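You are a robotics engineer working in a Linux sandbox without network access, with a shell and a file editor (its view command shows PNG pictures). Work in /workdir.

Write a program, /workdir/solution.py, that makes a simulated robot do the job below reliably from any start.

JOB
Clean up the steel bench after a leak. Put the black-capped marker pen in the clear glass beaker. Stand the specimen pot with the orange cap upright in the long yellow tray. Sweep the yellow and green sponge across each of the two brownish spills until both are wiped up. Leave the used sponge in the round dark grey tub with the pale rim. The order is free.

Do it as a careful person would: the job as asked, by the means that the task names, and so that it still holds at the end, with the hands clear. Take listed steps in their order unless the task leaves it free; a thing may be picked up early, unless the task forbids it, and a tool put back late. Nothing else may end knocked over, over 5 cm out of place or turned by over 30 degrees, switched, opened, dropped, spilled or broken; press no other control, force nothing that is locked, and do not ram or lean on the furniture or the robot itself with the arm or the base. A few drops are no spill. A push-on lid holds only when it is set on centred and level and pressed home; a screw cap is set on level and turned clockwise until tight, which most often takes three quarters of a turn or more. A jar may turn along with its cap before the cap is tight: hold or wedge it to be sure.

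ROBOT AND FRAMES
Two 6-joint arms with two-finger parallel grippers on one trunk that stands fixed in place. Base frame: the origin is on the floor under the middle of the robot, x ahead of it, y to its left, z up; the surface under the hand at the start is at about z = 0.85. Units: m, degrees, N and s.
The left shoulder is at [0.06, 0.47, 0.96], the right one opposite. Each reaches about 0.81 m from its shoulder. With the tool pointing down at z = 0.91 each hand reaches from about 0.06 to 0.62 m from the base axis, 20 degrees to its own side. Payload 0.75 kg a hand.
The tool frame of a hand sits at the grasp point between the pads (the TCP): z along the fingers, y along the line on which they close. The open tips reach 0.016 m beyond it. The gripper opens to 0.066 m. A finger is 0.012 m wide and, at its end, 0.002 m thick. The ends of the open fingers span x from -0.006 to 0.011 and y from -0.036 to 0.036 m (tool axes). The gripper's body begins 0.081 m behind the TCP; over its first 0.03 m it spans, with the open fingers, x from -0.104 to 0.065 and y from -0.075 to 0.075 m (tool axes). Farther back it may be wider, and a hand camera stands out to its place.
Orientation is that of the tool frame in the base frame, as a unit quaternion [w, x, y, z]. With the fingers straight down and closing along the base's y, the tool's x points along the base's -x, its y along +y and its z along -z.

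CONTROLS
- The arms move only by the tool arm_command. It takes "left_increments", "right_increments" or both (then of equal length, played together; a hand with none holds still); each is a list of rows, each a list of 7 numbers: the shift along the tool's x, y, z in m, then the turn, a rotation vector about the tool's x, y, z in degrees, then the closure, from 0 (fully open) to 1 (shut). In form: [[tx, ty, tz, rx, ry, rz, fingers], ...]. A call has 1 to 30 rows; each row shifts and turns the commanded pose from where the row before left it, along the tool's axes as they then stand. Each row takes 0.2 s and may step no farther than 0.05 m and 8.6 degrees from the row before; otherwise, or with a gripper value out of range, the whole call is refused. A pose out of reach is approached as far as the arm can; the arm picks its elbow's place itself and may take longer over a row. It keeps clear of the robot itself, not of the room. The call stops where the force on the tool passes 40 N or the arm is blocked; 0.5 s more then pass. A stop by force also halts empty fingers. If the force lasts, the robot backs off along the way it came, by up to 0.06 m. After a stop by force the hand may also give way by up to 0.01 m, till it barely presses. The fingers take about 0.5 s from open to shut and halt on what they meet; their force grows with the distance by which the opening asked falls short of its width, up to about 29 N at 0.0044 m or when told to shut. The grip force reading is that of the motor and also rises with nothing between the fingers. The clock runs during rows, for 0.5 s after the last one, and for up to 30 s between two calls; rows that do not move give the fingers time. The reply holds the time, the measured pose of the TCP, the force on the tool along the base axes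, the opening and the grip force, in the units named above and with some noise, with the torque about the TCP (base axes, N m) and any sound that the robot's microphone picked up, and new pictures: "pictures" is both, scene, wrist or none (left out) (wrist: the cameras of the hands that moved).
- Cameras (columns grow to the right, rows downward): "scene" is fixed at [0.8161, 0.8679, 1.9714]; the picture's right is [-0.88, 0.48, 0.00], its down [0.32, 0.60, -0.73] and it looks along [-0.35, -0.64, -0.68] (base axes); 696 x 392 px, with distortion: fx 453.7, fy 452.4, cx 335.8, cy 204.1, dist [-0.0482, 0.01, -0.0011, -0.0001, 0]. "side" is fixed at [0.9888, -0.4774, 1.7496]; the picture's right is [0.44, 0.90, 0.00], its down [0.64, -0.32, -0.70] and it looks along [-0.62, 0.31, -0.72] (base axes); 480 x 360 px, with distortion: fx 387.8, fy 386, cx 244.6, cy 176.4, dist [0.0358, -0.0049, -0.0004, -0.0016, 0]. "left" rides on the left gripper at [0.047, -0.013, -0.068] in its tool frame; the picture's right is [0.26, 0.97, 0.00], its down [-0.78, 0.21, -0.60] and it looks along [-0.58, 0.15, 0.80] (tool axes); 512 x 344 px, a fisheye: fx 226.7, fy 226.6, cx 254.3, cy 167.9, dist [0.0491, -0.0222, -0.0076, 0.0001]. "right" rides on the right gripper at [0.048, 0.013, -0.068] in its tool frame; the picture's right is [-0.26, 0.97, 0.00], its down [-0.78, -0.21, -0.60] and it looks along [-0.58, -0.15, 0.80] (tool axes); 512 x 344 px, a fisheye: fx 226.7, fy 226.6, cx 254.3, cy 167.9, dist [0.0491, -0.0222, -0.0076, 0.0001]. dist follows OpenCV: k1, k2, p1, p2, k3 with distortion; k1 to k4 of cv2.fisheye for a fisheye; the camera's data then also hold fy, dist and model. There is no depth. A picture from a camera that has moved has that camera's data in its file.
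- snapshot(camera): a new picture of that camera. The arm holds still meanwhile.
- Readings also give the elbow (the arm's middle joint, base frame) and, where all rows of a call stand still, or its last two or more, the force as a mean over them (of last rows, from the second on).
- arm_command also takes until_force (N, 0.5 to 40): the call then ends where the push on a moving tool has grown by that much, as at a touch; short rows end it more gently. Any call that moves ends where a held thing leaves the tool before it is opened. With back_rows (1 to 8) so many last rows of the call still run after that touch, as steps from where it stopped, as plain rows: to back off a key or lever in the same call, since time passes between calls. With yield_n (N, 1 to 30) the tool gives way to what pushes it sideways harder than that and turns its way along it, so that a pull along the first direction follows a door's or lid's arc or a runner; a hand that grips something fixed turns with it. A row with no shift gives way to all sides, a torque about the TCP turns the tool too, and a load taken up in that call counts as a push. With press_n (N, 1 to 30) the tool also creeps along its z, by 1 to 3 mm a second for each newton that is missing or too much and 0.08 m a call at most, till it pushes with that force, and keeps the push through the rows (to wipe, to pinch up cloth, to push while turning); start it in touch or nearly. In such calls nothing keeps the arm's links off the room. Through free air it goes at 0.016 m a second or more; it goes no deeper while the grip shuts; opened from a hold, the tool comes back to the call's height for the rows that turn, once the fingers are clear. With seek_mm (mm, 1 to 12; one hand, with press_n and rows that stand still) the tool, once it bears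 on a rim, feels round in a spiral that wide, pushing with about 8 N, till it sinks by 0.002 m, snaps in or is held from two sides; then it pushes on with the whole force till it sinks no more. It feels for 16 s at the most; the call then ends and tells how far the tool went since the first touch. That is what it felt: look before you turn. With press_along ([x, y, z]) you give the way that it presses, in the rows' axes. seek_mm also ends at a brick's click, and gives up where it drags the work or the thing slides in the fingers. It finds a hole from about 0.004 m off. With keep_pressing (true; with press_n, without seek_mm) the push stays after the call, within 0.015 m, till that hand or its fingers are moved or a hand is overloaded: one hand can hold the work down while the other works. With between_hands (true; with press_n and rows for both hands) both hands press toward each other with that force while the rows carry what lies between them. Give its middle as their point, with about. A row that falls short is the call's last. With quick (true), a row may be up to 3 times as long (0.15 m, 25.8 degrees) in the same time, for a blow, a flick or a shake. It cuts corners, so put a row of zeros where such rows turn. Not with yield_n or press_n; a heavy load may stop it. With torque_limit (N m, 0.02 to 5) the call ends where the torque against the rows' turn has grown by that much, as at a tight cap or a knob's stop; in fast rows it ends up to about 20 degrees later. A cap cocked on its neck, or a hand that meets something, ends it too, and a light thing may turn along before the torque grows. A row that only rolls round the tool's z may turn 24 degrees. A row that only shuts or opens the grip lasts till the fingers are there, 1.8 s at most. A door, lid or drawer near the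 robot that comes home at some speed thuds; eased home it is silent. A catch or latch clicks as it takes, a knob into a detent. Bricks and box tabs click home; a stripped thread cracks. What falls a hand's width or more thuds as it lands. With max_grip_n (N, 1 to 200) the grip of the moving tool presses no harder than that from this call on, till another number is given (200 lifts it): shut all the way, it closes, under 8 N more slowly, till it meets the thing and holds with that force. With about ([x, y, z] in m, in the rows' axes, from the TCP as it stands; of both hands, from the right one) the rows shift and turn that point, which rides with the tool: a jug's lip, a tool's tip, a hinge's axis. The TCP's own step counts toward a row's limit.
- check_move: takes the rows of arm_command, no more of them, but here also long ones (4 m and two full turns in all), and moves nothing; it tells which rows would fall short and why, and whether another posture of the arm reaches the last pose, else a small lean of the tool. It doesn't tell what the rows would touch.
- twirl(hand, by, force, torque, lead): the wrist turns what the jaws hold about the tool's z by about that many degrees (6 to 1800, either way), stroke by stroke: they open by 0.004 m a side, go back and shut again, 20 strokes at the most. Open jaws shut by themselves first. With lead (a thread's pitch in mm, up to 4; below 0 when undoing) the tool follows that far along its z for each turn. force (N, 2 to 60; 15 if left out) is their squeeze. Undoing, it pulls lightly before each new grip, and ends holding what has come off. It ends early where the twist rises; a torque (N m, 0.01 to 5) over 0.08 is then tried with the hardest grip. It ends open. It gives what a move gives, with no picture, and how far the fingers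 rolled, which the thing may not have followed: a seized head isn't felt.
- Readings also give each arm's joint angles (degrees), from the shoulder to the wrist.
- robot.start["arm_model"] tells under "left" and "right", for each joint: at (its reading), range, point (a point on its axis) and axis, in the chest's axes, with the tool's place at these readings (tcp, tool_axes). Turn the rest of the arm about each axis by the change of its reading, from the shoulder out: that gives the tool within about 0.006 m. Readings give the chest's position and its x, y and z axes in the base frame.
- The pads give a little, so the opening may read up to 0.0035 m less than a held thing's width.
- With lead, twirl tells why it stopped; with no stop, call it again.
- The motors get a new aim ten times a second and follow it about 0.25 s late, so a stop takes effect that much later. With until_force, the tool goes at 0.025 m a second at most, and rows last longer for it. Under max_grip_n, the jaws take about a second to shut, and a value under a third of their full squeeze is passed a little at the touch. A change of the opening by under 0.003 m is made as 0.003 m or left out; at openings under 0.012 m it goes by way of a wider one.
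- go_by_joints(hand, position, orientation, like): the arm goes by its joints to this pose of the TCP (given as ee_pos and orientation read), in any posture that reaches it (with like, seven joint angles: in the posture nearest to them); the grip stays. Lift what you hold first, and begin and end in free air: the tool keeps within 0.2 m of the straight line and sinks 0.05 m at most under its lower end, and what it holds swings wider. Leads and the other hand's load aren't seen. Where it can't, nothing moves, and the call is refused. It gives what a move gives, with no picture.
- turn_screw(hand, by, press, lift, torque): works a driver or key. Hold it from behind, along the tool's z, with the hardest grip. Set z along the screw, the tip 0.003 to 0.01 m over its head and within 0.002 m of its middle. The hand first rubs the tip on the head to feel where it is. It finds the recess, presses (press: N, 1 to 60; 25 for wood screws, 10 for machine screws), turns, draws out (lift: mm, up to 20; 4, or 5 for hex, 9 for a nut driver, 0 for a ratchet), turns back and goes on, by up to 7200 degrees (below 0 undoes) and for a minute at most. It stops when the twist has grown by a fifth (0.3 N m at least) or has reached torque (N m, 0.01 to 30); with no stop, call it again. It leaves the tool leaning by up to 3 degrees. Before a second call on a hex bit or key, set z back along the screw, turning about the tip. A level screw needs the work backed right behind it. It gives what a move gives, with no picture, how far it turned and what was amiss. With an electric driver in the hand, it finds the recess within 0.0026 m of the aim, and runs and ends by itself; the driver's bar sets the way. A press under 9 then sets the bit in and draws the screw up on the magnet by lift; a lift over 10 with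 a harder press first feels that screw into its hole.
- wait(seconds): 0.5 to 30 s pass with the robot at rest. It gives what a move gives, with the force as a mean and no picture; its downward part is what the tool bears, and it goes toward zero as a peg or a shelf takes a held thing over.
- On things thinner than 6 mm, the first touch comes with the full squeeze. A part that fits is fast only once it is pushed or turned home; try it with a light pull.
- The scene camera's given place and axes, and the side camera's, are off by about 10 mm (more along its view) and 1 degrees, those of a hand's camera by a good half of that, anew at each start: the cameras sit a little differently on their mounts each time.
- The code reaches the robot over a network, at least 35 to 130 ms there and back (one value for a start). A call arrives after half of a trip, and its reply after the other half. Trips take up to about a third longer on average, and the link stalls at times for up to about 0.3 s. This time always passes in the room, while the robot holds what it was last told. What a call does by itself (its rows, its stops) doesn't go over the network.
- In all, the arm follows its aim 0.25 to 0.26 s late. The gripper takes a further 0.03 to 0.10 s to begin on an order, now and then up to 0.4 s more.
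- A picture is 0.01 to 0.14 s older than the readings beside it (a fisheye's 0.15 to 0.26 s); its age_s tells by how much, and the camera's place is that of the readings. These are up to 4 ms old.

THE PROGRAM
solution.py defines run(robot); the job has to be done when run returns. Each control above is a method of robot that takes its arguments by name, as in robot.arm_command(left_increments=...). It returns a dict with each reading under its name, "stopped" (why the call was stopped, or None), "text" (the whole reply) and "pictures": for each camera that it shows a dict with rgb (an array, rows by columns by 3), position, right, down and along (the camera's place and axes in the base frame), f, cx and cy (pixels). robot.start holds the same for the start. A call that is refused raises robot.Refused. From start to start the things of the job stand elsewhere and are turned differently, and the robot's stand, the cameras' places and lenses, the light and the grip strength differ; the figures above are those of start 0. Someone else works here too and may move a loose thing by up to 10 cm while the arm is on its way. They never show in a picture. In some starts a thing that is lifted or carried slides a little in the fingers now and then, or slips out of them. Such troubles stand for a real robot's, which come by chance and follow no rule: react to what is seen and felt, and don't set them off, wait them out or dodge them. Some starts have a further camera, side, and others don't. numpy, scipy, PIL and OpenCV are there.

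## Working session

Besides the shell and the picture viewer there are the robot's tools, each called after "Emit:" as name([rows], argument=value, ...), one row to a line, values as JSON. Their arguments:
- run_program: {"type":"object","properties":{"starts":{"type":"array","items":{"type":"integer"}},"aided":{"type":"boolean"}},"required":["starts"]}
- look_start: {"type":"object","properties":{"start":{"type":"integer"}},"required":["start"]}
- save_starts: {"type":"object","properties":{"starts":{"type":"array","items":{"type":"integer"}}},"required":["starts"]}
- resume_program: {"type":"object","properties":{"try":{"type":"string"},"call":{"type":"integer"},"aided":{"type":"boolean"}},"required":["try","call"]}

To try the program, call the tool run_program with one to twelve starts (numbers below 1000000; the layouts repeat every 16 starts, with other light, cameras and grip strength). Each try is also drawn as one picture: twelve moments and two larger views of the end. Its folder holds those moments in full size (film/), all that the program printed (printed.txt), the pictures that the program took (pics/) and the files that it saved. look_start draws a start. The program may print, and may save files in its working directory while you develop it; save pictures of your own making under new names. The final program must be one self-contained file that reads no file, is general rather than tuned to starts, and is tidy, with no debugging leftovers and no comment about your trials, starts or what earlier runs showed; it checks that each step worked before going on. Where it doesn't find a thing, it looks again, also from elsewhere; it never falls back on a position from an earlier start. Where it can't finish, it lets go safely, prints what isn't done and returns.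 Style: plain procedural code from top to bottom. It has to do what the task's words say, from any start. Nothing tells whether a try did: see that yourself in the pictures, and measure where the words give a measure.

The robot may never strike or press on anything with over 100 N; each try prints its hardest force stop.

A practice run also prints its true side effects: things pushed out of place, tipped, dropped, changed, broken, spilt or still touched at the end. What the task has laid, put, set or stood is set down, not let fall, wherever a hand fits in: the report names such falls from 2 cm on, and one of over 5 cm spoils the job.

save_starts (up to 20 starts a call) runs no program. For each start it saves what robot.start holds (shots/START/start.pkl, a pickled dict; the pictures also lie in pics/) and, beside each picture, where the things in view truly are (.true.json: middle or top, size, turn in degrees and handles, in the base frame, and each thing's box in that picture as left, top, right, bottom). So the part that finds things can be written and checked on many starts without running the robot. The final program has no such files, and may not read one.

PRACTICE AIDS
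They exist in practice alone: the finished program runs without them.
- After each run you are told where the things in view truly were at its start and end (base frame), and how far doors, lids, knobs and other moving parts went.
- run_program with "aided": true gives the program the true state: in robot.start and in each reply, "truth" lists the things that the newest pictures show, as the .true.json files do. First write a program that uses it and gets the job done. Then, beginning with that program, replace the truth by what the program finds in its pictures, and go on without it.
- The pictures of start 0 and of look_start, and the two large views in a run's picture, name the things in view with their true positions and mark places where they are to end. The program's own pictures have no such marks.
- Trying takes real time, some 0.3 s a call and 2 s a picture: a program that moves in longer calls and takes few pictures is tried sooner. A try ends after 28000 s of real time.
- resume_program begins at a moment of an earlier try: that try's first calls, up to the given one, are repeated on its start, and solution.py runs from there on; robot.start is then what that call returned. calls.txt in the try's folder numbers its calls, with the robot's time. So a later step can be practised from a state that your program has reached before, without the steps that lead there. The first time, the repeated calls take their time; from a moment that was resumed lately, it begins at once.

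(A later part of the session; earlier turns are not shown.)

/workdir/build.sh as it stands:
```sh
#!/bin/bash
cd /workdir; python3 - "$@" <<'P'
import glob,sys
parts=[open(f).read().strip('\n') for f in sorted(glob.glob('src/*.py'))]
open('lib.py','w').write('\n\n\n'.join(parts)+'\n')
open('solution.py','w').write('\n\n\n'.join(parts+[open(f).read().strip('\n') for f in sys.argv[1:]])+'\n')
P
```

```bash
cd /workdir && ./build.sh debug.py && wc -l solution.py && cat src/80_act*
```

```text
1920 solution.py
# ---------------------------------------------------------------- going and looking

PARK = {hand: (SHOULDER[hand] + [0.26, 0, 0.18], tool_axes(0, 0)) for hand in HANDS}
SURVEY = {'right': ((0.3, -0.35, 10, 0), (0.3, -0.14, 20, 0), (0.38, -0.2, 15, 10)),    # x, y, heading, lean
          'left': ((0.3, 0.13, -20, 0), (0.39, 0.19, -15, 10), (0.37, 0.32, -10, 0),
                   (0.44, 0.44, 0, 0), (0.29, 0.45, 0, 0))}


def load_points(held):
    return None if held is None else held['centre'] + GRIP[held['form']]['shape'] @ held['axes'].T


def holder(name):
    return next((hand for hand in HANDS if rig[hand]['held'] and rig[hand]['held']['name'] == name), None)


def way_to(hand, pose):
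    return route(hand, tcp(hand), pose, obstacles(), opening(hand), load_points(rig[hand]['held']))


def go(hand, pose):
    """Go round the obstacles to a pose, with the other arm out of the way."""
    other = HANDS[hand == 'left']
    if pose is not PARK[hand] and np.linalg.norm(tcp(other)[0] - PARK[other][0]) > 0.03:
        go(other, PARK[other])
    poses, room = way_to(hand, pose)
    if room < 0:
        raise Trouble('no clear way for the %s hand' % hand)
    move(hand, poses)


def go_to_best(hand, options):
    """Go to the cheapest of the options (cost, pose, details) to which there is a way. Returns its details.

    Poses from which the work has gone wrong before cost more.
    """
    def total(option):
        place, axes = option[1]
        failures = sum(np.linalg.norm(place - p) < 0.03 and np.linalg.norm(axes - a) < 0.7 for p, a in rig['shunned'])
        return option[0] + 3 * failures

    for _, pose, details in sorted([option for option in options if option[0] < np.inf], key=total)[:12]:
        if way_to(hand, pose)[1] > 0.003:
            rig['chosen'] = pose
            go(hand, pose)
            return details
    raise Trouble('no room for the %s hand to work in' % hand)


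def look_at(hand, points, distance, earlier=()):
    """Take a picture from where the points are best in view, and from another side than the earlier pictures."""
    middle, options = points.mean(0), []
    blocks, load = obstacles(), load_points(rig[hand]['held'])
    offsets = [[0, aside, distance] for aside in (0.0, -0.1, 0.1)]
    if load is None:
        offsets = [offsets[0], [-0.5 * distance, 0, 0.85 * distance]]
    for heading in bearing(middle - SHOULDER[hand]) + np.arange(-120, 121, 30):
        for lean in (-12, 0, 15, 30):
            for offset in offsets:
                axes = tool_axes(heading, lean)
                pose = middle - axes @ offset, axes
                side = unit(pose[0] + axes @ rig[hand]['view']['at'] - middle)
                cost = strain(hand, [pose], blocks, opening(hand), load) + abs(lean) / 15 + 3 * (1 - side[2])
                cost += 20 * (1 - share_in_view(hand, pose, points)) + np.linalg.norm(axes - tcp(hand)[1]) / 2
                cost += 12 * max([0.0] + [0.8 - np.linalg.norm(side - unit(pic['at'] - middle)) for pic in earlier])
                options.append((cost, pose, None))
    go_to_best(hand, options)
    return look(hand)


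def peer_at(hand, points):
    """Take a picture from a pose near the present one at which the load hides least of the points."""
    (place, axes), options = tcp(hand), []
    heading, lean = heading_and_lean(axes)
    blocks, load = obstacles(), load_points(rig[hand]['held'])
    for shift in grid(np.arange(-0.08, 0.09, 0.04), np.arange(-0.08, 0.09, 0.04), [0.0, 0.05]):
        for change in (-30, -15, 0, 15, 30):
            pose = place + turn(2, heading) @ shift, tool_axes(heading, lean + change)
            cost = 20 * (1 - share_in_view(hand, pose, points)) + 20 * np.linalg.norm(shift) + abs(change) / 20
            options.append((cost, pose))
    options = sorted(options, key=lambda option: option[0])[:120]
    go_to_best(hand, [(cost + strain(hand, [pose], blocks, opening(hand), load), pose, None) for cost, pose in options])
    return look(hand)


def sweep(hand):
    """Pictures of the hand's half of the bench; the first ones also serve to measure how its camera sits."""
    pics, plain = [], [read_picture(rig['robot'].start['pictures'][hand])]
    aside = (0, 1, -1)[rig['surveys'] % 3]
    for x, y, heading, lean in SURVEY[hand]:
        go(hand, (np.array([x, y + 0.03 * aside, 1.13]), tool_axes(heading + 25 * aside, lean)))
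        plain.append(snapshot(hand))
        if not rig[hand]['measured'] and len(plain) > 2:
            rig[hand]['measured'] = measure_mount(hand, plain) > 0.8
        pics.append((plain[-1], rig['reply']))
    now = rig['reply']
    for pic, rig['reply'] in pics:
        attach_to_hand(pic, hand)
    rig['reply'] = now
    return [pic for pic, _ in pics]


def fixed_pictures():
    return [look(camera) for camera in rig['robot'].start['pictures'] if camera not in HANDS]


def survey(names):
    """Look over the whole bench, each time from other places, and place these things anew. Returns the pictures."""
    pics = sweep('right') + sweep('left') + fixed_pictures()
    rig['surveys'] += 1
    for name in names:
        agree(name, pics)
    return pics


def nearest_hand(point):
    return min(HANDS, key=lambda hand: np.linalg.norm(point[:2] - SHOULDER[hand][:2]))


def find_again(name):
    """Look for a thing round the place where it last was, then all over the bench."""
    if name in world:
        point = np.r_[world[name]['centre'][:2], BENCH]
        hand = nearest_hand(point)
        pics = [look_at(hand, point + ring(0.09, count=12), 0.24)]
        pics.append(look_at(hand, point + ring(0.09, count=12), 0.24, pics))
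        agree(name, pics + fixed_pictures())
    if name not in world and rig['surveys'] < 5:
        survey([name])
    if name not in world:
        raise Trouble('the %s is nowhere to be seen' % name)


def locate(name):
    """A thing as it was last seen; one that has been missed is looked for first."""
    if name not in world or world[name].get('lost'):
        find_again(name)
    return world[name]


def confirmed(name, test):
    """Whether one of up to four pictures of a thing, taken from different sides, passes the test."""
    hand, pics = nearest_hand(locate(name)['centre']), []
    for count in range(4):
        points = world[name]['centre'] + ring(0.04, count=8)
        pics.append(look_at(hand, points, 0.13, pics[1:]) if count else look(hand))
        if update(pics[-1], name) and test(pics[-1]):
            return True
    return False


def is_inside(name, vessel, test):
    """Whether a thing that was last seen at a vessel, or is nowhere on the bench, shows in that vessel."""
    if holder(name) or vessel not in world:
        return False
    if name in world and not (world[name].get('lost') and apart(world[name], world[vessel]) < 0.15):
        return False
    inside = confirmed(vessel, test)
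    if inside or name in world:
        world[name] = dict(world.get(name) or resting(name, world[vessel]['centre'], 0), lost=True, away=inside)
    return inside


def rim_of(name):
    return world[name]['centre'] + RIMS[name] @ turn(2, world[name]['yaw']).T


def rim_is_hidden(hand, name):
    return share_in_view(hand, tcp(hand), rim_of(name)) < 0.45


def missed(name):
    """Note that a thing has to be looked for, and give the trouble to raise."""
    world[name]['lost'] = True
    return Trouble('the %s is not where it was' % name)


def home_in(hand, name, path_for):
    """From the first pose of a path to its second, which follow the thing as the hand's camera sees it.

    Where a load or the fingers hide most of a vessel's rim, the hand first looks at it from aside.
    """
    held = rig[hand]['held']
    if held:
        seen = not rim_is_hidden(hand, name) and update(look(hand), name)
        if not seen and not update(peer_at(hand, rim_of(name)), name):
            raise missed(name)
        go(hand, path_for(world[name])[0])
    for step in range(6):
        before = world[name]
        pic = look(hand)
        if held:
            measure_load(hand, pic)
        if not update(pic, name) and not (held and rim_is_hidden(hand, name)):
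            raise missed(name)
        if not alike(before, world[name]) or (step and apart(before, world[name]) > 0.025):
            raise Trouble('the %s has been moved' % name)
        path = path_for(world[name])
        off = path[1][0] - tcp(hand)[0]
        if step and np.linalg.norm(off[:2]) < 0.002 + 0.002 * step and abs(off[2]) < 0.01:
            return path
        reach(hand, path[1])
    raise Trouble('the hand does not come to rest over the %s' % name)


# ---------------------------------------------------------------- taking hold

# For each form: the opening on the way in and when shut, the squeeze, the opening read in a hold, its outer points.
POT_SHAPE = np.vstack([ring(0.021, (0.0065, -0.0065), 12), ring(0.017, (-0.035, -0.0645), 12)])
GRIP = {'pot': {'open': OPEN, 'shut': 0.0, 'force': 18, 'reads': (0.028, 0.047), 'shape': POT_SHAPE},
        'pen': {'open': 0.046, 'shut': 0.0, 'force': 22, 'reads': (0.011, 0.03),
                'shape': ring(0.009, np.linspace(-0.0675, 0.0675, 7), 6)[:, [2, 0, 1]]},
        'sponge': {'open': OPEN, 'shut': 0.038, 'force': 200, 'reads': (0.03, 0.05),
                   'shape': grid(np.linspace(-0.0475, 0.0475, 5), [-0.0325, 0, 0.0325], [-0.032, 0])},
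        'sponge on edge': {'open': OPEN, 'shut': 0.014, 'force': 200, 'reads': (0.008, 0.028),
                           'shape': grid(np.linspace(-0.0475, 0.0475, 5), [-0.016, 0.016], [-0.065, -0.032, 0])}}
GRIP['lying pot'] = dict(GRIP['pot'], force=25)


def grasps(form, askew):
    """Ways to take a thing: the heading from its own, the lean, how far ahead of its middle, and a cost.

    In a tight place the pen may be taken askew; the shutting fingers then turn it.
    """
    if form == 'pot':
        return [{'turn': t, 'lean': lean, 'cost': abs(lean - 15) / 15}
                for t in range(0, 360, 15) for lean in (5, 15, 25, 35, 45)]
    if form == 'lying pot':
        return [{'turn': 180 * (lean < 0), 'lean': lean, 'cost': 0.0} for lean in (-35, -25, -15, 35, 45)]
    if form == 'pen':
        return [{'turn': t, 'lean': lean, 'shift': shift, 'skew': skew,
                 'cost': abs(lean - 25) / 15 + t / 180 + abs(skew) / 6}
                for t in (0, 180) for lean in (-15, 0, 10, 20, 30, 37) for shift in (-0.05, -0.02, 0.02)
                for skew in ((0, -17, 17, -33, 33) if askew else (0,))]
    return [{'turn': t, 'lean': lean, 'side': side, 'cost': abs(lean - 20) / 15}
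            for t in (0, 180) for lean in (0, 10, 20, 28, 36) for side in (-1, 1)]


def grasp_path(thing, grasp):
    """Two poses to look from, and the poses from there to the hold.

    The flat sponge is as wide as the open fingers. So the hand rolls aside, puts one finger down beside it, nudges it
    with that finger and meanwhile rolls level, which brings the other finger down clear of its edge.
    """
    heading = thing['yaw'] + grasp['turn']
    axes = tool_axes(heading + grasp.get('skew', 0), grasp['lean'])
    point = thing['centre'] + grasp.get('shift', 0) * along(heading)
    if thing['form'] != 'sponge':
        depth, back = {'pot': (0.002, 0.042), 'lying pot': (0.003, 0.042), 'pen': (0.009, 0.03),
                       'sponge on edge': (-0.022, 0.055)}[thing['form']]
        hold = point - axes @ [0.002, 0, depth], axes
        return [shifted(hold, back=back + 0.06), shifted(hold, back=back), hold]
    side, path = grasp['side'], []
    point = point + 0.008 * np.tan(np.radians(grasp['lean'])) * along(heading)
    for gap, depth, roll in ((0.008, -0.008, 18), (0.008, 0.008, 18), (-0.0015, 0.008, 16), (-0.001, 0.008, 9),
                             (-0.001, 0.008, 0), (-0.001, 0.019, 0)):
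        rolled = Rotation.from_rotvec(np.radians(-side * roll) * along(heading)).as_matrix() @ axes
        tip = point + side * (0.0325 + gap) * along(heading + 90) - depth * UP
        path.append((tip - rolled @ [0.003, side * 0.034, TIP], rolled))
    return [shifted(path[-1], back=0.11)] + path


def hold_of(name, thing, pose):
    """A thing's pose in the axes of a tool that has shut on it. A fallen pot is held as a tilted upright one."""
    heading = heading_and_lean(pose[1])[0]
    yaw = heading + 180 * round(wrap(thing['yaw'] - heading) / 180) * (SYMMETRY.get(thing['form']) == 360)
    form, tilt = ('pot', -90) if thing['form'] == 'lying pot' else (thing['form'], 0)
    return {'name': name, 'form': form, 'centre': (thing['centre'] - pose[0]) @ pose[1] * [1, 0, 1],
            'axes': pose[1].T @ turn(2, yaw) @ turn(1, tilt)}


def pose_with(held, centre, heading, lean):
    """The tool's pose that puts the middle of its load there."""
    axes = tool_axes(heading, lean)
    return centre - axes @ held['centre'], axes


def lean_for(up):
    """The lean at which this direction in the tool's axes points up."""
    return np.degrees(np.arctan2(-up[0], -up[2]))


def is_held_pen(pic, fit):
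    """Whether a fit in the tool's axes passes between the pads and goes from light to dark where the cap begins."""
    top = 0.006 * unit((pic['at'] - fit['centre']) @ fit['axes'] * [0, 1, 1])
    barrel, cap = (mean_inside(pic, pic['rgb'].min(-1), fit, top + grid(xs, [-0.003, 0, 0.003], [0]))
                   for xs in ((0.0, 0.004, 0.008), (0.032, 0.038, 0.044)))
    return np.linalg.norm(np.cross(fit['centre'] - PADS, fit['axes'][:, 0])) < 0.007 and barrel > 1.3 * cap


def measure_load(hand, pic):
    """The pen and the pot can turn and slide in the fingers: fit them anew, unless too much of them is hidden."""
    held = rig[hand]['held']
    if held['name'] == 'sponge':
        return
    colour, outline, spans = {'pen': ('dark', pen_outline, (16, 9, 5, 3, 2)),
                              'pot': ('orange', outline_of(POT_CAP), (25, 14, 8, 4, 2))}[held['name']]
    local = dict(rig[hand]['view'], hidden=pic['fingers'])
    fits = []
    for pitch, slide in product((0, -7, 7, -14, 14, -22, 22, -32, 32), (0, -0.005, 0.005, -0.012, 0.012)):
        centre = PADS + turn(1, pitch) @ (held['centre'] + slide * held['axes'][:, 0] - PADS)
        fit = fit_outline(local, colour_score(pic, colour), outline, centre, turn(1, pitch) @ held['axes'],
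                          [0.006, 0.002, 0.004, 2, 6, 2], spans, 0.18)
        change = 3 * np.linalg.norm(fit['centre'] - held['centre']) + np.linalg.norm(fit['axes'] - held['axes']) / 8
        fit['merit'] = fit['support'] * np.sqrt(fit['in_view']) - change
        convincing = fit['support'] > 0.85 if held['name'] == 'pot' else fit['merit'] > 0.5 and is_held_pen(local, fit)
        if convincing and fit['in_view'] > 0.55:
            fits.append(fit)
    if fits:
        best = max(fits, key=lambda fit: fit['merit'])
        held.update(centre=best['centre'], axes=best['axes'])


def straddle(hand, grasp):
    """Get the fingers down on both sides of the flat sponge. If the second one dents its top, nudge it again."""
    for stages in ((2, 3, 4, 5), (3, 3, 4, 5), (3, 3, 4, 5)):
        for stage in stages:
            move_through(hand, [grasp_path(world['sponge'], grasp)[stage]])
            fit = refresh(look(hand), 'sponge')
        if fit and fit['support'] > 0.9:
            break
    move_through(hand, [grasp_path(world['sponge'], grasp)[6]])


def pick(hand, name, options):
    """Take a thing with the best of these grasps (cost, grasp) and lift it."""
    form = world[name]['form']
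    rig['handled'].add(name)
    set_fingers(hand, GRIP[form]['open'])
    grasp = go_to_best(hand, [(cost, grasp_path(world[name], g)[0], g) for cost, g in options])
    path = home_in(hand, name, lambda thing: grasp_path(thing, grasp))
    if clearance(hand, path[2:], obstacles([name]), opening(hand)) < 0:
        raise Trouble('no room for the fingers at the %s' % name)
    if form == 'pen':
        move_through(hand, [shifted(path[2], up=0.008)])
        lower(hand, shifted(path[2], up=-0.014))
        move(hand, [shifted(tcp(hand), up=0.001)])
    elif form == 'sponge':
        straddle(hand, grasp)
    else:
        reach(hand, path[2])
    set_fingers(hand, GRIP[form]['shut'], GRIP[form]['force'])
    rig[hand]['held'] = hold_of(name, world[name], tcp(hand))
    world[name]['away'] = True
    if not grips(hand):
        raise Trouble('the fingers missed the %s' % name)
    move_through(hand, [shifted(tcp(hand), up=0.045)])
    measure_load(hand, look(hand))


def let_go(hand):
    """Stop pressing, open the fingers, and note the thing where they held it."""
    follow(hand, [tcp(hand)])
    held, (place, axes) = rig[hand]['held'], tcp(hand)
    rig[hand]['held'] = None
    set_fingers(hand, OPEN)
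    world[held['name']] = resting(held['form'], place + axes @ held['centre'], bearing((axes @ held['axes'])[:, 0]))


def sponge_clings(hand):
    """Whether foam shows right at a fingertip or fills much of the picture, and isn't the sponge lying below."""
    pic, (place, axes) = look(hand), tcp(hand)
    foam = np.float32(colour_score(pic, 'foam') > 0.55)
    beside = place + grid([0.003], [-0.03, 0.03], [0.012, 0.016, 0.02]) @ axes.T
    touching = sample(cv2.blur(foam, (7, 7)), project(pic, beside)[None]).max() > 0.5
    return (foam.mean() > 0.1 or touching) and not refresh(pic, 'sponge')


def shed_sponge(hand):
    """Let the sponge go. Foam catches on a finger that is drawn off slowly, so the hand is snatched away."""
    held, low = rig[hand]['held'], tcp(hand)
    let_go(hand)
    for twist in (12, -12, 20, -20, None):
        away = 0.1 * unit(UP @ tcp(hand)[1] - UP)
        command(hand, [[*away.tolist(), 0.0, 0.0, 0.0, 0.0], [0.0] * 7], quick=True)
        if not sponge_clings(hand):
            return
        if twist:
            follow(hand, straight(tcp(hand), low) + straight(low, (low[0], turn(2, twist) @ low[1])), True)
    set_fingers(hand, GRIP[held['form']]['shut'])
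    rig[hand]['held'] = held
    world['sponge']['away'] = True
    raise Trouble('the sponge clings to the fingers')


def set_down(hand, pose):
    """Lower the load until it rests at about this pose."""
    move_through(hand, [shifted(pose, up=0.016)])
    if not lower(hand, shifted(pose, up=-0.025)):
        raise Trouble('nothing bears the %s' % rig[hand]['held']['name'])


def put_on_bench(hand, spots):
    """Lay or stand the load at the best of these spots (cost, spot), and draw the hand away."""
    held = rig[hand]['held']
    pose = go_to_best(hand, [(extra + cost, shifted(pose, up=0.045), pose)
                             for extra, spot in spots for cost, pose in bench_poses(hand, held, spot)])
    set_down(hand, pose)
    if held['name'] == 'sponge':
        shed_sponge(hand)
    else:
        let_go(hand)
        move_through(hand, [shifted(tcp(hand), back=0.04), shifted(tcp(hand), back=0.08, up=0.02)])


def bench_poses(hand, held, spot):
    """Poses, with their cost, that rest a load at a spot."""
    lean = lean_for(held['axes'][:, 2])
    if held['form'] == 'pot':
        headings = bearing(spot['centre'] - SHOULDER[hand]) + np.arange(-150, 151, 30)
    else:
        ahead = bearing((tool_axes(0, lean) @ held['axes'])[:, 0])
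        headings = spot['yaw'] - ahead + np.arange(0, 360, SYMMETRY[held['form']])
    poses = [pose_with(held, spot['centre'], heading, lean) for heading in headings]
    blocks, load = obstacles([held['name']]), load_points(held)
    return [(strain(hand, [pose, shifted(pose, back=0.08, up=0.02)], blocks, OPEN, load), pose) for pose in poses]


def possible_grasps(hand, name, thing, askew=False):
    """The grasps for which there is room, as their cost, the grasp and the hold that it gives."""
    blocks, width, possible = obstacles([name]), GRIP[thing['form']]['open'], []
    for grasp in grasps(thing['form'], askew):
        path = grasp_path(thing, grasp)
        cost = grasp['cost'] + strain(hand, path[:3] + path[-1:], blocks, width)
        held = hold_of(name, thing, path[-1])
        load = load_points(held)
        if cost < np.inf and not (grasp.get('skew') and clearance(hand, path[-1:], blocks, width, load) < 0):
            possible.append((cost, grasp, held))
    return possible


def rated(hand, possible, use):
    """These grasps, cheapest first, with the cost of what is then done with that hold."""
    options = [(cost + use(hand, held), grasp) for cost, grasp, held in possible]
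    return sorted([option for option in options if option[0] < np.inf], key=lambda option: option[0])


def remembered(use):
    """The same cost function, worked out once for each kind of hold."""
    known = {}

    def cost(hand, held):
        key = hand, tuple(np.round(held['centre'], 3) + 0), tuple(np.round(held['axes'][:, 0], 2) + 0)
        if key not in known:
            known[key] = use(hand, held)
        return known[key]
    return cost


def free_spots(name, hand):
    """Clear places on the bench that lie handy for this hand and near to the thing."""
    form = 'pot' if name == 'pot' else world[name]['form']
    back = max(world['rack']['centre'][0] - 0.11, world['front'] + 0.01)
    points = grid(np.arange(world['front'], back, 0.03), np.arange(-0.3, 0.5, 0.03), [HEIGHT[form]])
    gaps = np.min([footprint_gap(points, b) for b in obstacles([name])]
                  + [np.linalg.norm(points[:, None, :2] - spill['left'][::9], axis=-1).min(1, initial=1) + 0.02
                     for spill in world['spills']], 0)
    hands = hand, nearest_hand(world[name]['centre'])
    reaches = [np.linalg.norm((points - SHOULDER[h])[:, :2], axis=1) for h in hands]
    costs = np.maximum(0.12 - gaps, 0) + sum(np.maximum(r - 0.52, 0) + np.maximum(0.3 - r, 0) for r in reaches)
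    costs += 0.1 * np.linalg.norm(points - world[name]['centre'], axis=1)
    turns = (0, -35, 35, 90) if form in SYMMETRY else (0,)
    best = [points[i] for i in np.argsort(costs) if gaps[i] > 0.07][:10]
    return [resting(form, point, bearing(point - SHOULDER[hand]) + t) for point in best for t in turns]


def spots_for(hand, name, use):
    """Free spots on the bench, each with the cost of taking the thing from there."""
    return [(min([cost for cost, _ in rated(hand, possible_grasps(hand, name, spot), use)], default=np.inf), spot)
            for spot in free_spots(name, hand)]


def best_relay(hand, name, use, limit):
    """The cheapest way, under the limit, to move a thing to a spot from which this hand takes it well. Or None."""
    possible, relay = {carrier: possible_grasps(carrier, name, world[name], True) for carrier in HANDS}, None
    for after, spot in sorted(spots_for(hand, name, use), key=lambda option: option[0]):
        laying = remembered(lambda h, held: min(cost for cost, _ in bench_poses(h, held, spot)))
        for carrier in HANDS:
            first = rated(carrier, [option for option in possible[carrier] if option[0] + after < limit], laying)
            if first and first[0][0] + after < limit:
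                limit, relay = first[0][0] + after, (carrier, first, spot)
    return relay


def shove_path(thing, option):
    """Two poses to look from, then the shut fingertips go down beside the thing and push it along one of its axes."""
    way, axes = along(thing['yaw'] + option['way']), tool_axes(option['heading'], option['lean'])
    over = thing['centre'] + (BENCH - HEIGHT[thing['form']] + 0.06) * UP - TIP * axes[:, 2], axes
    touch = over[0] + (GRIP[thing['form']]['shape'] @ along(option['way'])).min() * way
    beside, beyond = (touch - option['gap'] * way, axes), (touch + option['length'] * way, axes)
    return [shifted(over, back=0.06), over, beside, shifted(beside, up=-0.06), shifted(beyond, up=-0.06), beyond]


def shove_options(hand, name):
    """Ways to push a thing over clear bench to where it can be taken."""
    thing, blocks, options = world[name], obstacles([name]), []
    outline = thing['centre'] + GRIP[thing['form']]['shape'] @ turn(2, thing['yaw']).T
    for way, length in product((0, 90, 180, 270), (0.045, 0.07, 0.095)):
        shift = length * along(thing['yaw'] + way)
        gaps = [min(footprint_gap(outline + t * shift, b).min() for b in blocks) for t in np.linspace(0, 1, 5)]
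        moved = dict(thing, centre=thing['centre'] + shift)
        if min(gaps) < min(gaps[0] - 0.006, 0.01) or moved['centre'][0] < world['front'] - 0.01:
            continue
        after = min([cost for h in HANDS for cost, _, _ in possible_grasps(h, name, moved, True)], default=np.inf)
        for gap, heading, lean in product((0.018, 0.034), range(0, 360, 30), (0, 20, 36)) if after < np.inf else ():
            option = {'way': way, 'length': length, 'gap': gap, 'heading': heading, 'lean': lean}
            path = shove_path(thing, option)
            if min(clearance(hand, path[:2], blocks), clearance(hand, path[2:4], obstacles(), 0.0)) > 0.006:
                options.append((after + 20 * length + strain(hand, path, blocks, 0.0), path[0], option))
    return [option for option in options if option[0] < np.inf]


def shove(name):
    """Push a thing out of a place that is too tight for the open fingers. Tells whether there was a way."""
    options = {hand: shove_options(hand, name) for hand in HANDS}
    hand = min(options, key=lambda hand: min([option[0] for option in options[hand]], default=np.inf))
    if not options[hand]:
        return False
    option = go_to_best(hand, options[hand])
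    path = home_in(hand, name, lambda thing: shove_path(thing, option))
    world[name]['lost'] = True
    set_fingers(hand, 0.0, 10)
    move_through(hand, [path[2], shifted(path[3], up=0.016)])
    lower(hand, shifted(path[3], up=-0.01))
    start = shifted(tcp(hand), up=0.003)
    end = start[0] + path[4][0] - path[3][0], start[1]
    move_through(hand, [start, end])
    move_through(hand, [(0.8 * end[0] + 0.2 * start[0], end[1]), path[5]])
    world[name]['centre'] = world[name]['centre'] + option['length'] * along(world[name]['yaw'] + option['way'])
    set_fingers(hand, OPEN)
    return True


def take(hand, name, use):
    """Have a thing in this hand, in a hold that suits its use, and return that hold.

    If the thing lies badly for that, either hand first carries or pushes it to a better spot.
    """
    use, other = remembered(use), holder(name)
    if any(rig[h]['held'] for h in HANDS if h != other):
        raise Trouble('a hand is still full')
    if other == hand and use(hand, rig[hand]['held']) < 25:
        return rig[hand]['held']
    if other:
        put_on_bench(other, spots_for(hand, name, use))
    for moves_left in (3, 2, 1, 0):
        direct = rated(hand, possible_grasps(hand, name, locate(name)), use)
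        cost = direct[0][0] if direct else np.inf
        relay = best_relay(hand, name, use, cost - 6) if moves_left and cost > 8 else None
        if relay:
            carrier, first, spot = relay
            pick(carrier, name, first)
            put_on_bench(carrier, [(0, spot)])
        elif direct:
            break
        elif not (moves_left and name != 'pot' and shove(name)):
            world[name]['lost'] = True
            raise Trouble('no way to take the %s' % name)
    pick(hand, name, direct)
    return rig[hand]['held']
```

```bash
cd /workdir && cat src/90_job*
```

```text
# ---------------------------------------------------------------- the pot into the tray

def tray_path(held, tray, option):
    """Two poses to look from, and the pose at which the pot stands in the tray."""
    centre = tray['centre'] + option['shift'] * along(tray['yaw']) + (HEIGHT['pot'] + 0.004 - HEIGHT['tray']) * UP
    rest = pose_with(held, centre, tray['yaw'] + option['turn'], lean_for(held['axes'][:, 2]))
    return [shifted(rest, up=0.04, back=0.06), shifted(rest, up=0.044), rest]


def tray_options(hand, held):
    """The hand stands a little askew to the tray, so that its camera sees both long edges past the pot."""
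    blocks, options = obstacles(['pot', 'tray']), []
    if not -8 < lean_for(held['axes'][:, 2]) < 52:
        return [(np.inf, None, None)]
    for shift in (-0.06, -0.03, 0.0, 0.03, 0.06):
        for t in range(0, 360, 20):
            option = {'shift': shift, 'turn': t}
            path = tray_path(held, world['tray'], option)
            cost = strain(hand, path, blocks, OPEN, load_points(held))
            options.append((cost + 20 * abs(shift) + abs(abs(wrap(t, 180)) - 40) / 20, path[0], option))
    return options


def stand_pot_in_tray():
    hand = nearest_hand(locate('tray')['centre'])
    held = take(hand, 'pot', lambda h, held: min(option[0] for option in tray_options(h, held)))
    option = go_to_best(hand, tray_options(hand, held))
    path = home_in(hand, 'tray', lambda tray: tray_path(held, tray, option))
    if lower(hand, shifted(path[2], up=0.022)):
        raise Trouble('the pot met the rim of the tray')
    set_down(hand, path[2])
    let_go(hand)
    move_through(hand, [shifted(tcp(hand), back=0.09)])


def within_tray(pot):
    inside = block(world['tray']['centre'], 0, 0, (0.117, 0.0275), world['tray']['yaw'])
    return pot['form'] == 'pot' and footprint_gap(pot['centre'], inside) < -0.005


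def pot_is_in_tray():
    if holder('pot') or 'tray' not in world or apart(locate('pot'), world['tray']) > 0.17:
        return False
    if confirmed('tray', lambda pic: refresh(pic, 'pot') and within_tray(world['pot'])):
        return True
    world['pot']['lost'] = True
    return False


# ---------------------------------------------------------------- the pen into the beaker

def beaker_path(held, beaker, option):
    """Two poses to look from, then the pen's low end just inside the beaker, then on its floor."""
    down = held['axes'][:, 0] * np.sign(held['axes'][:, 0] @ (held['centre'] - [0, 0, 0.01]))
    end = dict(held, centre=held['centre'] + 0.0675 * down)
    lean = lean_for(-down) + option['tilt']
    foot = 0.044 * np.tan(np.radians(option['tilt'])) * along(option['heading']) - 0.087 * UP
    return [pose_with(end, beaker['centre'] + offset, option['heading'], lean)
            for offset in (0.045 * UP, 0.018 * UP, -0.012 * UP, foot)]


def beaker_options(hand, held):
    blocks, options = obstacles(['pen', 'beaker']), []
    if np.linalg.norm(held['centre']) < 0.035:
        return [(np.inf, None, None)]
    for heading in range(0, 360, 15):
        for tilt in (0, 8, 16):
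            option = {'heading': heading, 'tilt': tilt}
            path = beaker_path(held, world['beaker'], option)
            cost = strain(hand, path + [shifted(path[-1], back=0.07)], blocks) + abs(tilt - 8) / 8
            options.append((cost, path[0], option))
    return options


def put_pen_in_beaker():
    hand = nearest_hand(locate('beaker')['centre'])
    held = take(hand, 'pen', lambda h, held: min(option[0] for option in beaker_options(h, held)))
    option = go_to_best(hand, beaker_options(hand, held))
    path = home_in(hand, 'beaker', lambda beaker: beaker_path(held, beaker, option))
    if lower(hand, path[2]):
        raise Trouble('the pen met the rim of the beaker')
    set_down(hand, path[3])
    let_go(hand)
    world['pen']['lost'] = True
    move_through(hand, [shifted(tcp(hand), back=0.07), shifted(tcp(hand), back=0.07, up=0.07)])


def pen_shows_in_beaker(pic):
    """The pen leans on the rim or stands on its end, either way up."""
    for tilt, yaw in product((-62, 118, -88, 92), range(0, 360, 45)):
        centre = world['beaker']['centre'] + 0.011 * along(yaw) - 0.025 * UP
        fit = fit_outline(pic, colour_score(pic, 'dark'), pen_outline, centre, turn(2, yaw) @ turn(1, tilt),
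                          [0.008, 0.008, 0.004, 8, 8, 8], (16, 9, 6, 3, 2), 0.18)
        if fit['support'] > 0.7 and fit['in_view'] > 0.5 and looks_like_pen(pic, fit):
            return True
    return False


def pen_is_in_beaker():
    return is_inside('pen', 'beaker', pen_shows_in_beaker)


# ---------------------------------------------------------------- wiping

def clear_arc(hand, held, radius, bearings, twist):
    """The longest run of poses that carries the sponge round the shoulder over these bearings, clear of the things."""
    lean, blocks, load = lean_for(held['axes'][:, 2]), obstacles(['sponge']), load_points(held)
    runs = [[]]
    for angle in np.arange(bearings.min() - 1.5 / radius, bearings.max() + 2 / radius, 0.5 / radius):
        centre = np.r_[(SHOULDER[hand] + radius * along(angle))[:2], HEIGHT[held['form']]]
        pose = pose_with(held, centre, angle + twist, lean)
        if clearance(hand, [pose, shifted(pose, up=0.035)], blocks, GRIP[held['form']]['shut'], load) > 0.012:
            runs[-1].append(pose)
        else:
            runs.append([])
    return max(runs, key=len)


def swept(held, arc, points):
    """Which of the points the middle part of the sponge passes over."""
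    under = [(points - (place + axes @ held['centre'])[:2]) @ (axes @ held['axes'])[:2, :2] for place, axes in arc]
    return (np.abs(under) < [0.036, 0.015]).all(-1).any(0)


def strokes(hand, held, points):
    """Arcs side by side that cover the points, and their cost. The hand turns for what it can't get at otherwise."""
    arcs, total, count = [], 0.0, len(points)
    for twist in (0, -40, 40, -80, 80):
        offsets = points - SHOULDER[hand][:2]
        radii, wiped = np.linalg.norm(offsets, axis=1), np.zeros(len(points), bool)
        width = 0.035 - 0.02 * abs(twist) / 80
        half = max(np.ptp(radii) / 2 - 0.6 * width, 0.008)
        for radius in (radii.min() + radii.max()) / 2 + np.linspace(-half, half, 2 + int(half / width)):
            arc = clear_arc(hand, held, radius, bearing(offsets.T), twist)
            if len(arc) > 2 and swept(held, arc, points).any():
                arcs.append(arc)
                total += min(strain(hand, arc[:1], []), 8) + abs(twist) / 40
                wiped |= swept(held, arc, points)
        points = points[~wiped]
        if not len(points):
            break
    return arcs, total + 40 * len(points) / count


def wipe(hand, points):
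    """Press the sponge lightly on the bench and sweep it to and fro along each arc."""
    for arc in strokes(hand, rig[hand]['held'], points)[0]:
        above = shifted(arc[0], up=0.03)
        if way_to(hand, above)[1] < 0.003:
            continue
        go(hand, above)
        set_down(hand, arc[0])
        depth = tcp(hand)[0][2] - arc[0][0][2] - 0.004
        poses = [shifted(pose, up=depth) for pose in arc[:-1:2] + arc[-1:]]
        for stroke in (poses, poses[-2::-1], poses[1:], poses[-2::-1]):
            move(hand, stroke, pressing=True)
        move_through(hand, [shifted(poses[0], up=0.035)])


def remains(hand, spill):
    """The points at which pictures from different sides still show something of a spill."""
    points = np.column_stack([spill, np.full(len(spill), BENCH)])[::5]
    unseen, left, pics = np.ones(len(points), bool), [spill[:0]], []
    for count in range(5):
        pic = look_at(hand, points if count < 2 else points[unseen], 0.15, pics)
        pics.append(pic)
        left += [patch['points'] for patch in stains(pic, 0.3, 0.00002)
                 if np.linalg.norm(spill - patch['middle'], axis=1).min() < 0.03]
        glare = pic['rgb'].min(-1) > max(0.97 * pic['rgb'].max(), 200)
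        unseen &= sample(np.float32(pic['hidden'] | glare), project(pic, points)[None], 1)[0] > 0
        if count and unseen.mean() < 0.03:
            break
    return np.vstack(left)


def wiping_hand(spill):
    """The arm nearer to the spill; after two passes, the arm nearer to what is left of it."""
    return nearest_hand(spill['points' if spill['passes'] < 2 else 'left'].mean(0))


def wipe_spills():
    """One pass over what is left of each spill, the left one first."""
    spills = sorted([spill for spill in world['spills'] if len(spill['left'])], key=lambda spill: -spill['left'][0, 1])
    shares = {hand: [spill for spill in spills if wiping_hand(spill) == hand] for hand in HANDS}
    for hand, mine in shares.items():
        if mine:
            take(hand, 'sponge', lambda h, held: sum(strokes(h, held, spill['left'][::3])[1] for spill in mine))
        for spill in mine:
            spill['passes'] += 1
            wipe(hand, spill['left'])
            spill['left'] = remains(hand, spill['points'])


def spills_are_wiped():
    return len(world['spills']) == 2 and not any(len(spill['left']) for spill in world['spills'])


# ---------------------------------------------------------------- the sponge into the tub

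def tub_path(tub, heading):
    """Two poses to look from, then the lowest pose in the tub's mouth at which the hand still clears its rim."""
    return [(tub['centre'] + 0.008 * along(heading) + up * UP, tool_axes(heading, 0)) for up in (0.09, 0.06, -0.07)]


def tub_options(hand):
    blocks, options = obstacles(['sponge', 'tub']), []
    for heading in range(0, 360, 15):
        path = tub_path(world['tub'], heading)
        cost = strain(hand, path, blocks) + abs(wrap(heading - bearing(path[0][0] - SHOULDER[hand]))) / 90
        options.append((cost, path[0], heading))
    return options


def leave_sponge_in_tub():
    hand = nearest_hand(locate('tub')['centre'])
    take(hand, 'sponge', lambda h, held: 0.0)
    heading = go_to_best(hand, tub_options(hand))
    path = home_in(hand, 'tub', lambda tub: tub_path(tub, heading))
    move_through(hand, [shifted(path[2], up=0.02)])
    lower(hand, path[2])
    shed_sponge(hand)
    world['sponge']['lost'] = True
    move_through(hand, [path[0]])


def sponge_lies_in_tub(pic):
    """Green or yellow shows on the tub's floor, and not between the fingers."""
    score = np.maximum(colour_score(pic, 'green'), colour_score(pic, 'yellow')) > 0.5
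    mouth = covered(pic, world['tub']['centre'] + TUB_MOUTH, 0)
    return (score & mouth).sum() > 0.03 * mouth.sum() and score.mean() < 0.12


def sponge_is_in_tub():
    return is_inside('sponge', 'tub', sponge_lies_in_tub)


# ---------------------------------------------------------------- the job

def look_round():
    pics = survey(THINGS)
    world['spills'] = find_spills(pics)
    world['front'] = min([world[name]['centre'][0] for name in THINGS if name in world], default=0.3) + 0.02


def all_is_seen():
    return all(name in world for name in THINGS) and len(world['spills']) == 2


def back_off():
    """After trouble: open a hand that has lost its load, and lift both hands clear."""
    for hand in HANDS:
        if rig[hand]['held'] and not grips(hand):
            name = rig[hand]['held']['name']
            let_go(hand)
            world[name]['lost'] = True
        place, axes = tcp(hand)
        if place[2] < 1.05:
            polar = to_polar(hand, (place, axes))
            low = within_reach(hand, polar + [0, 0, 0.05, 0, 0])
            high = within_reach(hand, polar + [0, 0, max(0.1, 1.03 - place[2]), 0, 0])
            follow(hand, swing(hand, [polar, low, high]))


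def attempt(is_done, step, tries=6):
    """Repeat a step until its check holds. After trouble, or a picture that can't be fitted, back off first."""
    for count in range(tries + 1):
        try:
            if is_done():
                return True
            if count < tries:
                step()
        except (Trouble, ValueError, cv2.error) as trouble:
            print('Trouble:', trouble)
            rig['shunned'].append(rig['chosen'])
            back_off()
    return False


def hands_are_empty():
    return not any(rig[hand]['held'] for hand in HANDS)


def empty_hands():
    for hand in HANDS:
        if rig[hand]['held']:
            spots = free_spots(rig[hand]['held']['name'], hand)
            put_on_bench(hand, [(0.1 * rank, spot) for rank, spot in enumerate(spots)])


def hands_are_parked():
    return all(np.linalg.norm(tcp(hand)[0] - PARK[hand][0]) < 0.03 for hand in HANDS)


def park_hands():
    for hand in HANDS:
        go(hand, PARK[hand])


def run(robot):
    rig.update(robot=robot, reply=robot.start, shunned=[], handled=set(), chosen=PARK['left'], surveys=0)
    for hand in HANDS:
        rig[hand] = {'lag': np.array([0, -0.3, -0.2, 0, -0.4, 0]), 'closure': 0.0, 'held': None,
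                     'mount': (np.zeros(3), np.eye(3)), 'measured': False}
    world.clear()
    world['spills'] = []
    attempt(all_is_seen, look_round, 3)

    steps = [('standing the pot in the tray', pot_is_in_tray, stand_pot_in_tray),
             ('putting the pen in the beaker', pen_is_in_beaker, put_pen_in_beaker),
             ('wiping up the spills', spills_are_wiped, wipe_spills),
             ('leaving the sponge in the tub', sponge_is_in_tub, leave_sponge_in_tub)]
    if 'sponge' in world and 'beaker' in world and apart(world['sponge'], world['beaker']) < 0.18:
        steps.append(steps.pop(1))     # sticking out of the beaker, the pen would bar the way to the sponge
    done = {words: False for words, _, _ in steps}

    # The second round checks everything once more and redoes what is amiss. Until then the sponge waits for the wiping.
    for last_round in (False, True) if 'rack' in world else ():
        for words, is_done, step in steps:
            if last_round or step is not leave_sponge_in_tub or spills_are_wiped():
                done[words] = attempt(is_done, step)
            if not done[words]:
                attempt(hands_are_empty, empty_hands, 3)
    done['putting down what the hands hold'] = attempt(hands_are_empty, empty_hands, 3)
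    done['drawing the hands clear'] = attempt(hands_are_parked, park_hands, 3)
    for words in done:
        if not done[words]:
            print('Not done:', words)
```

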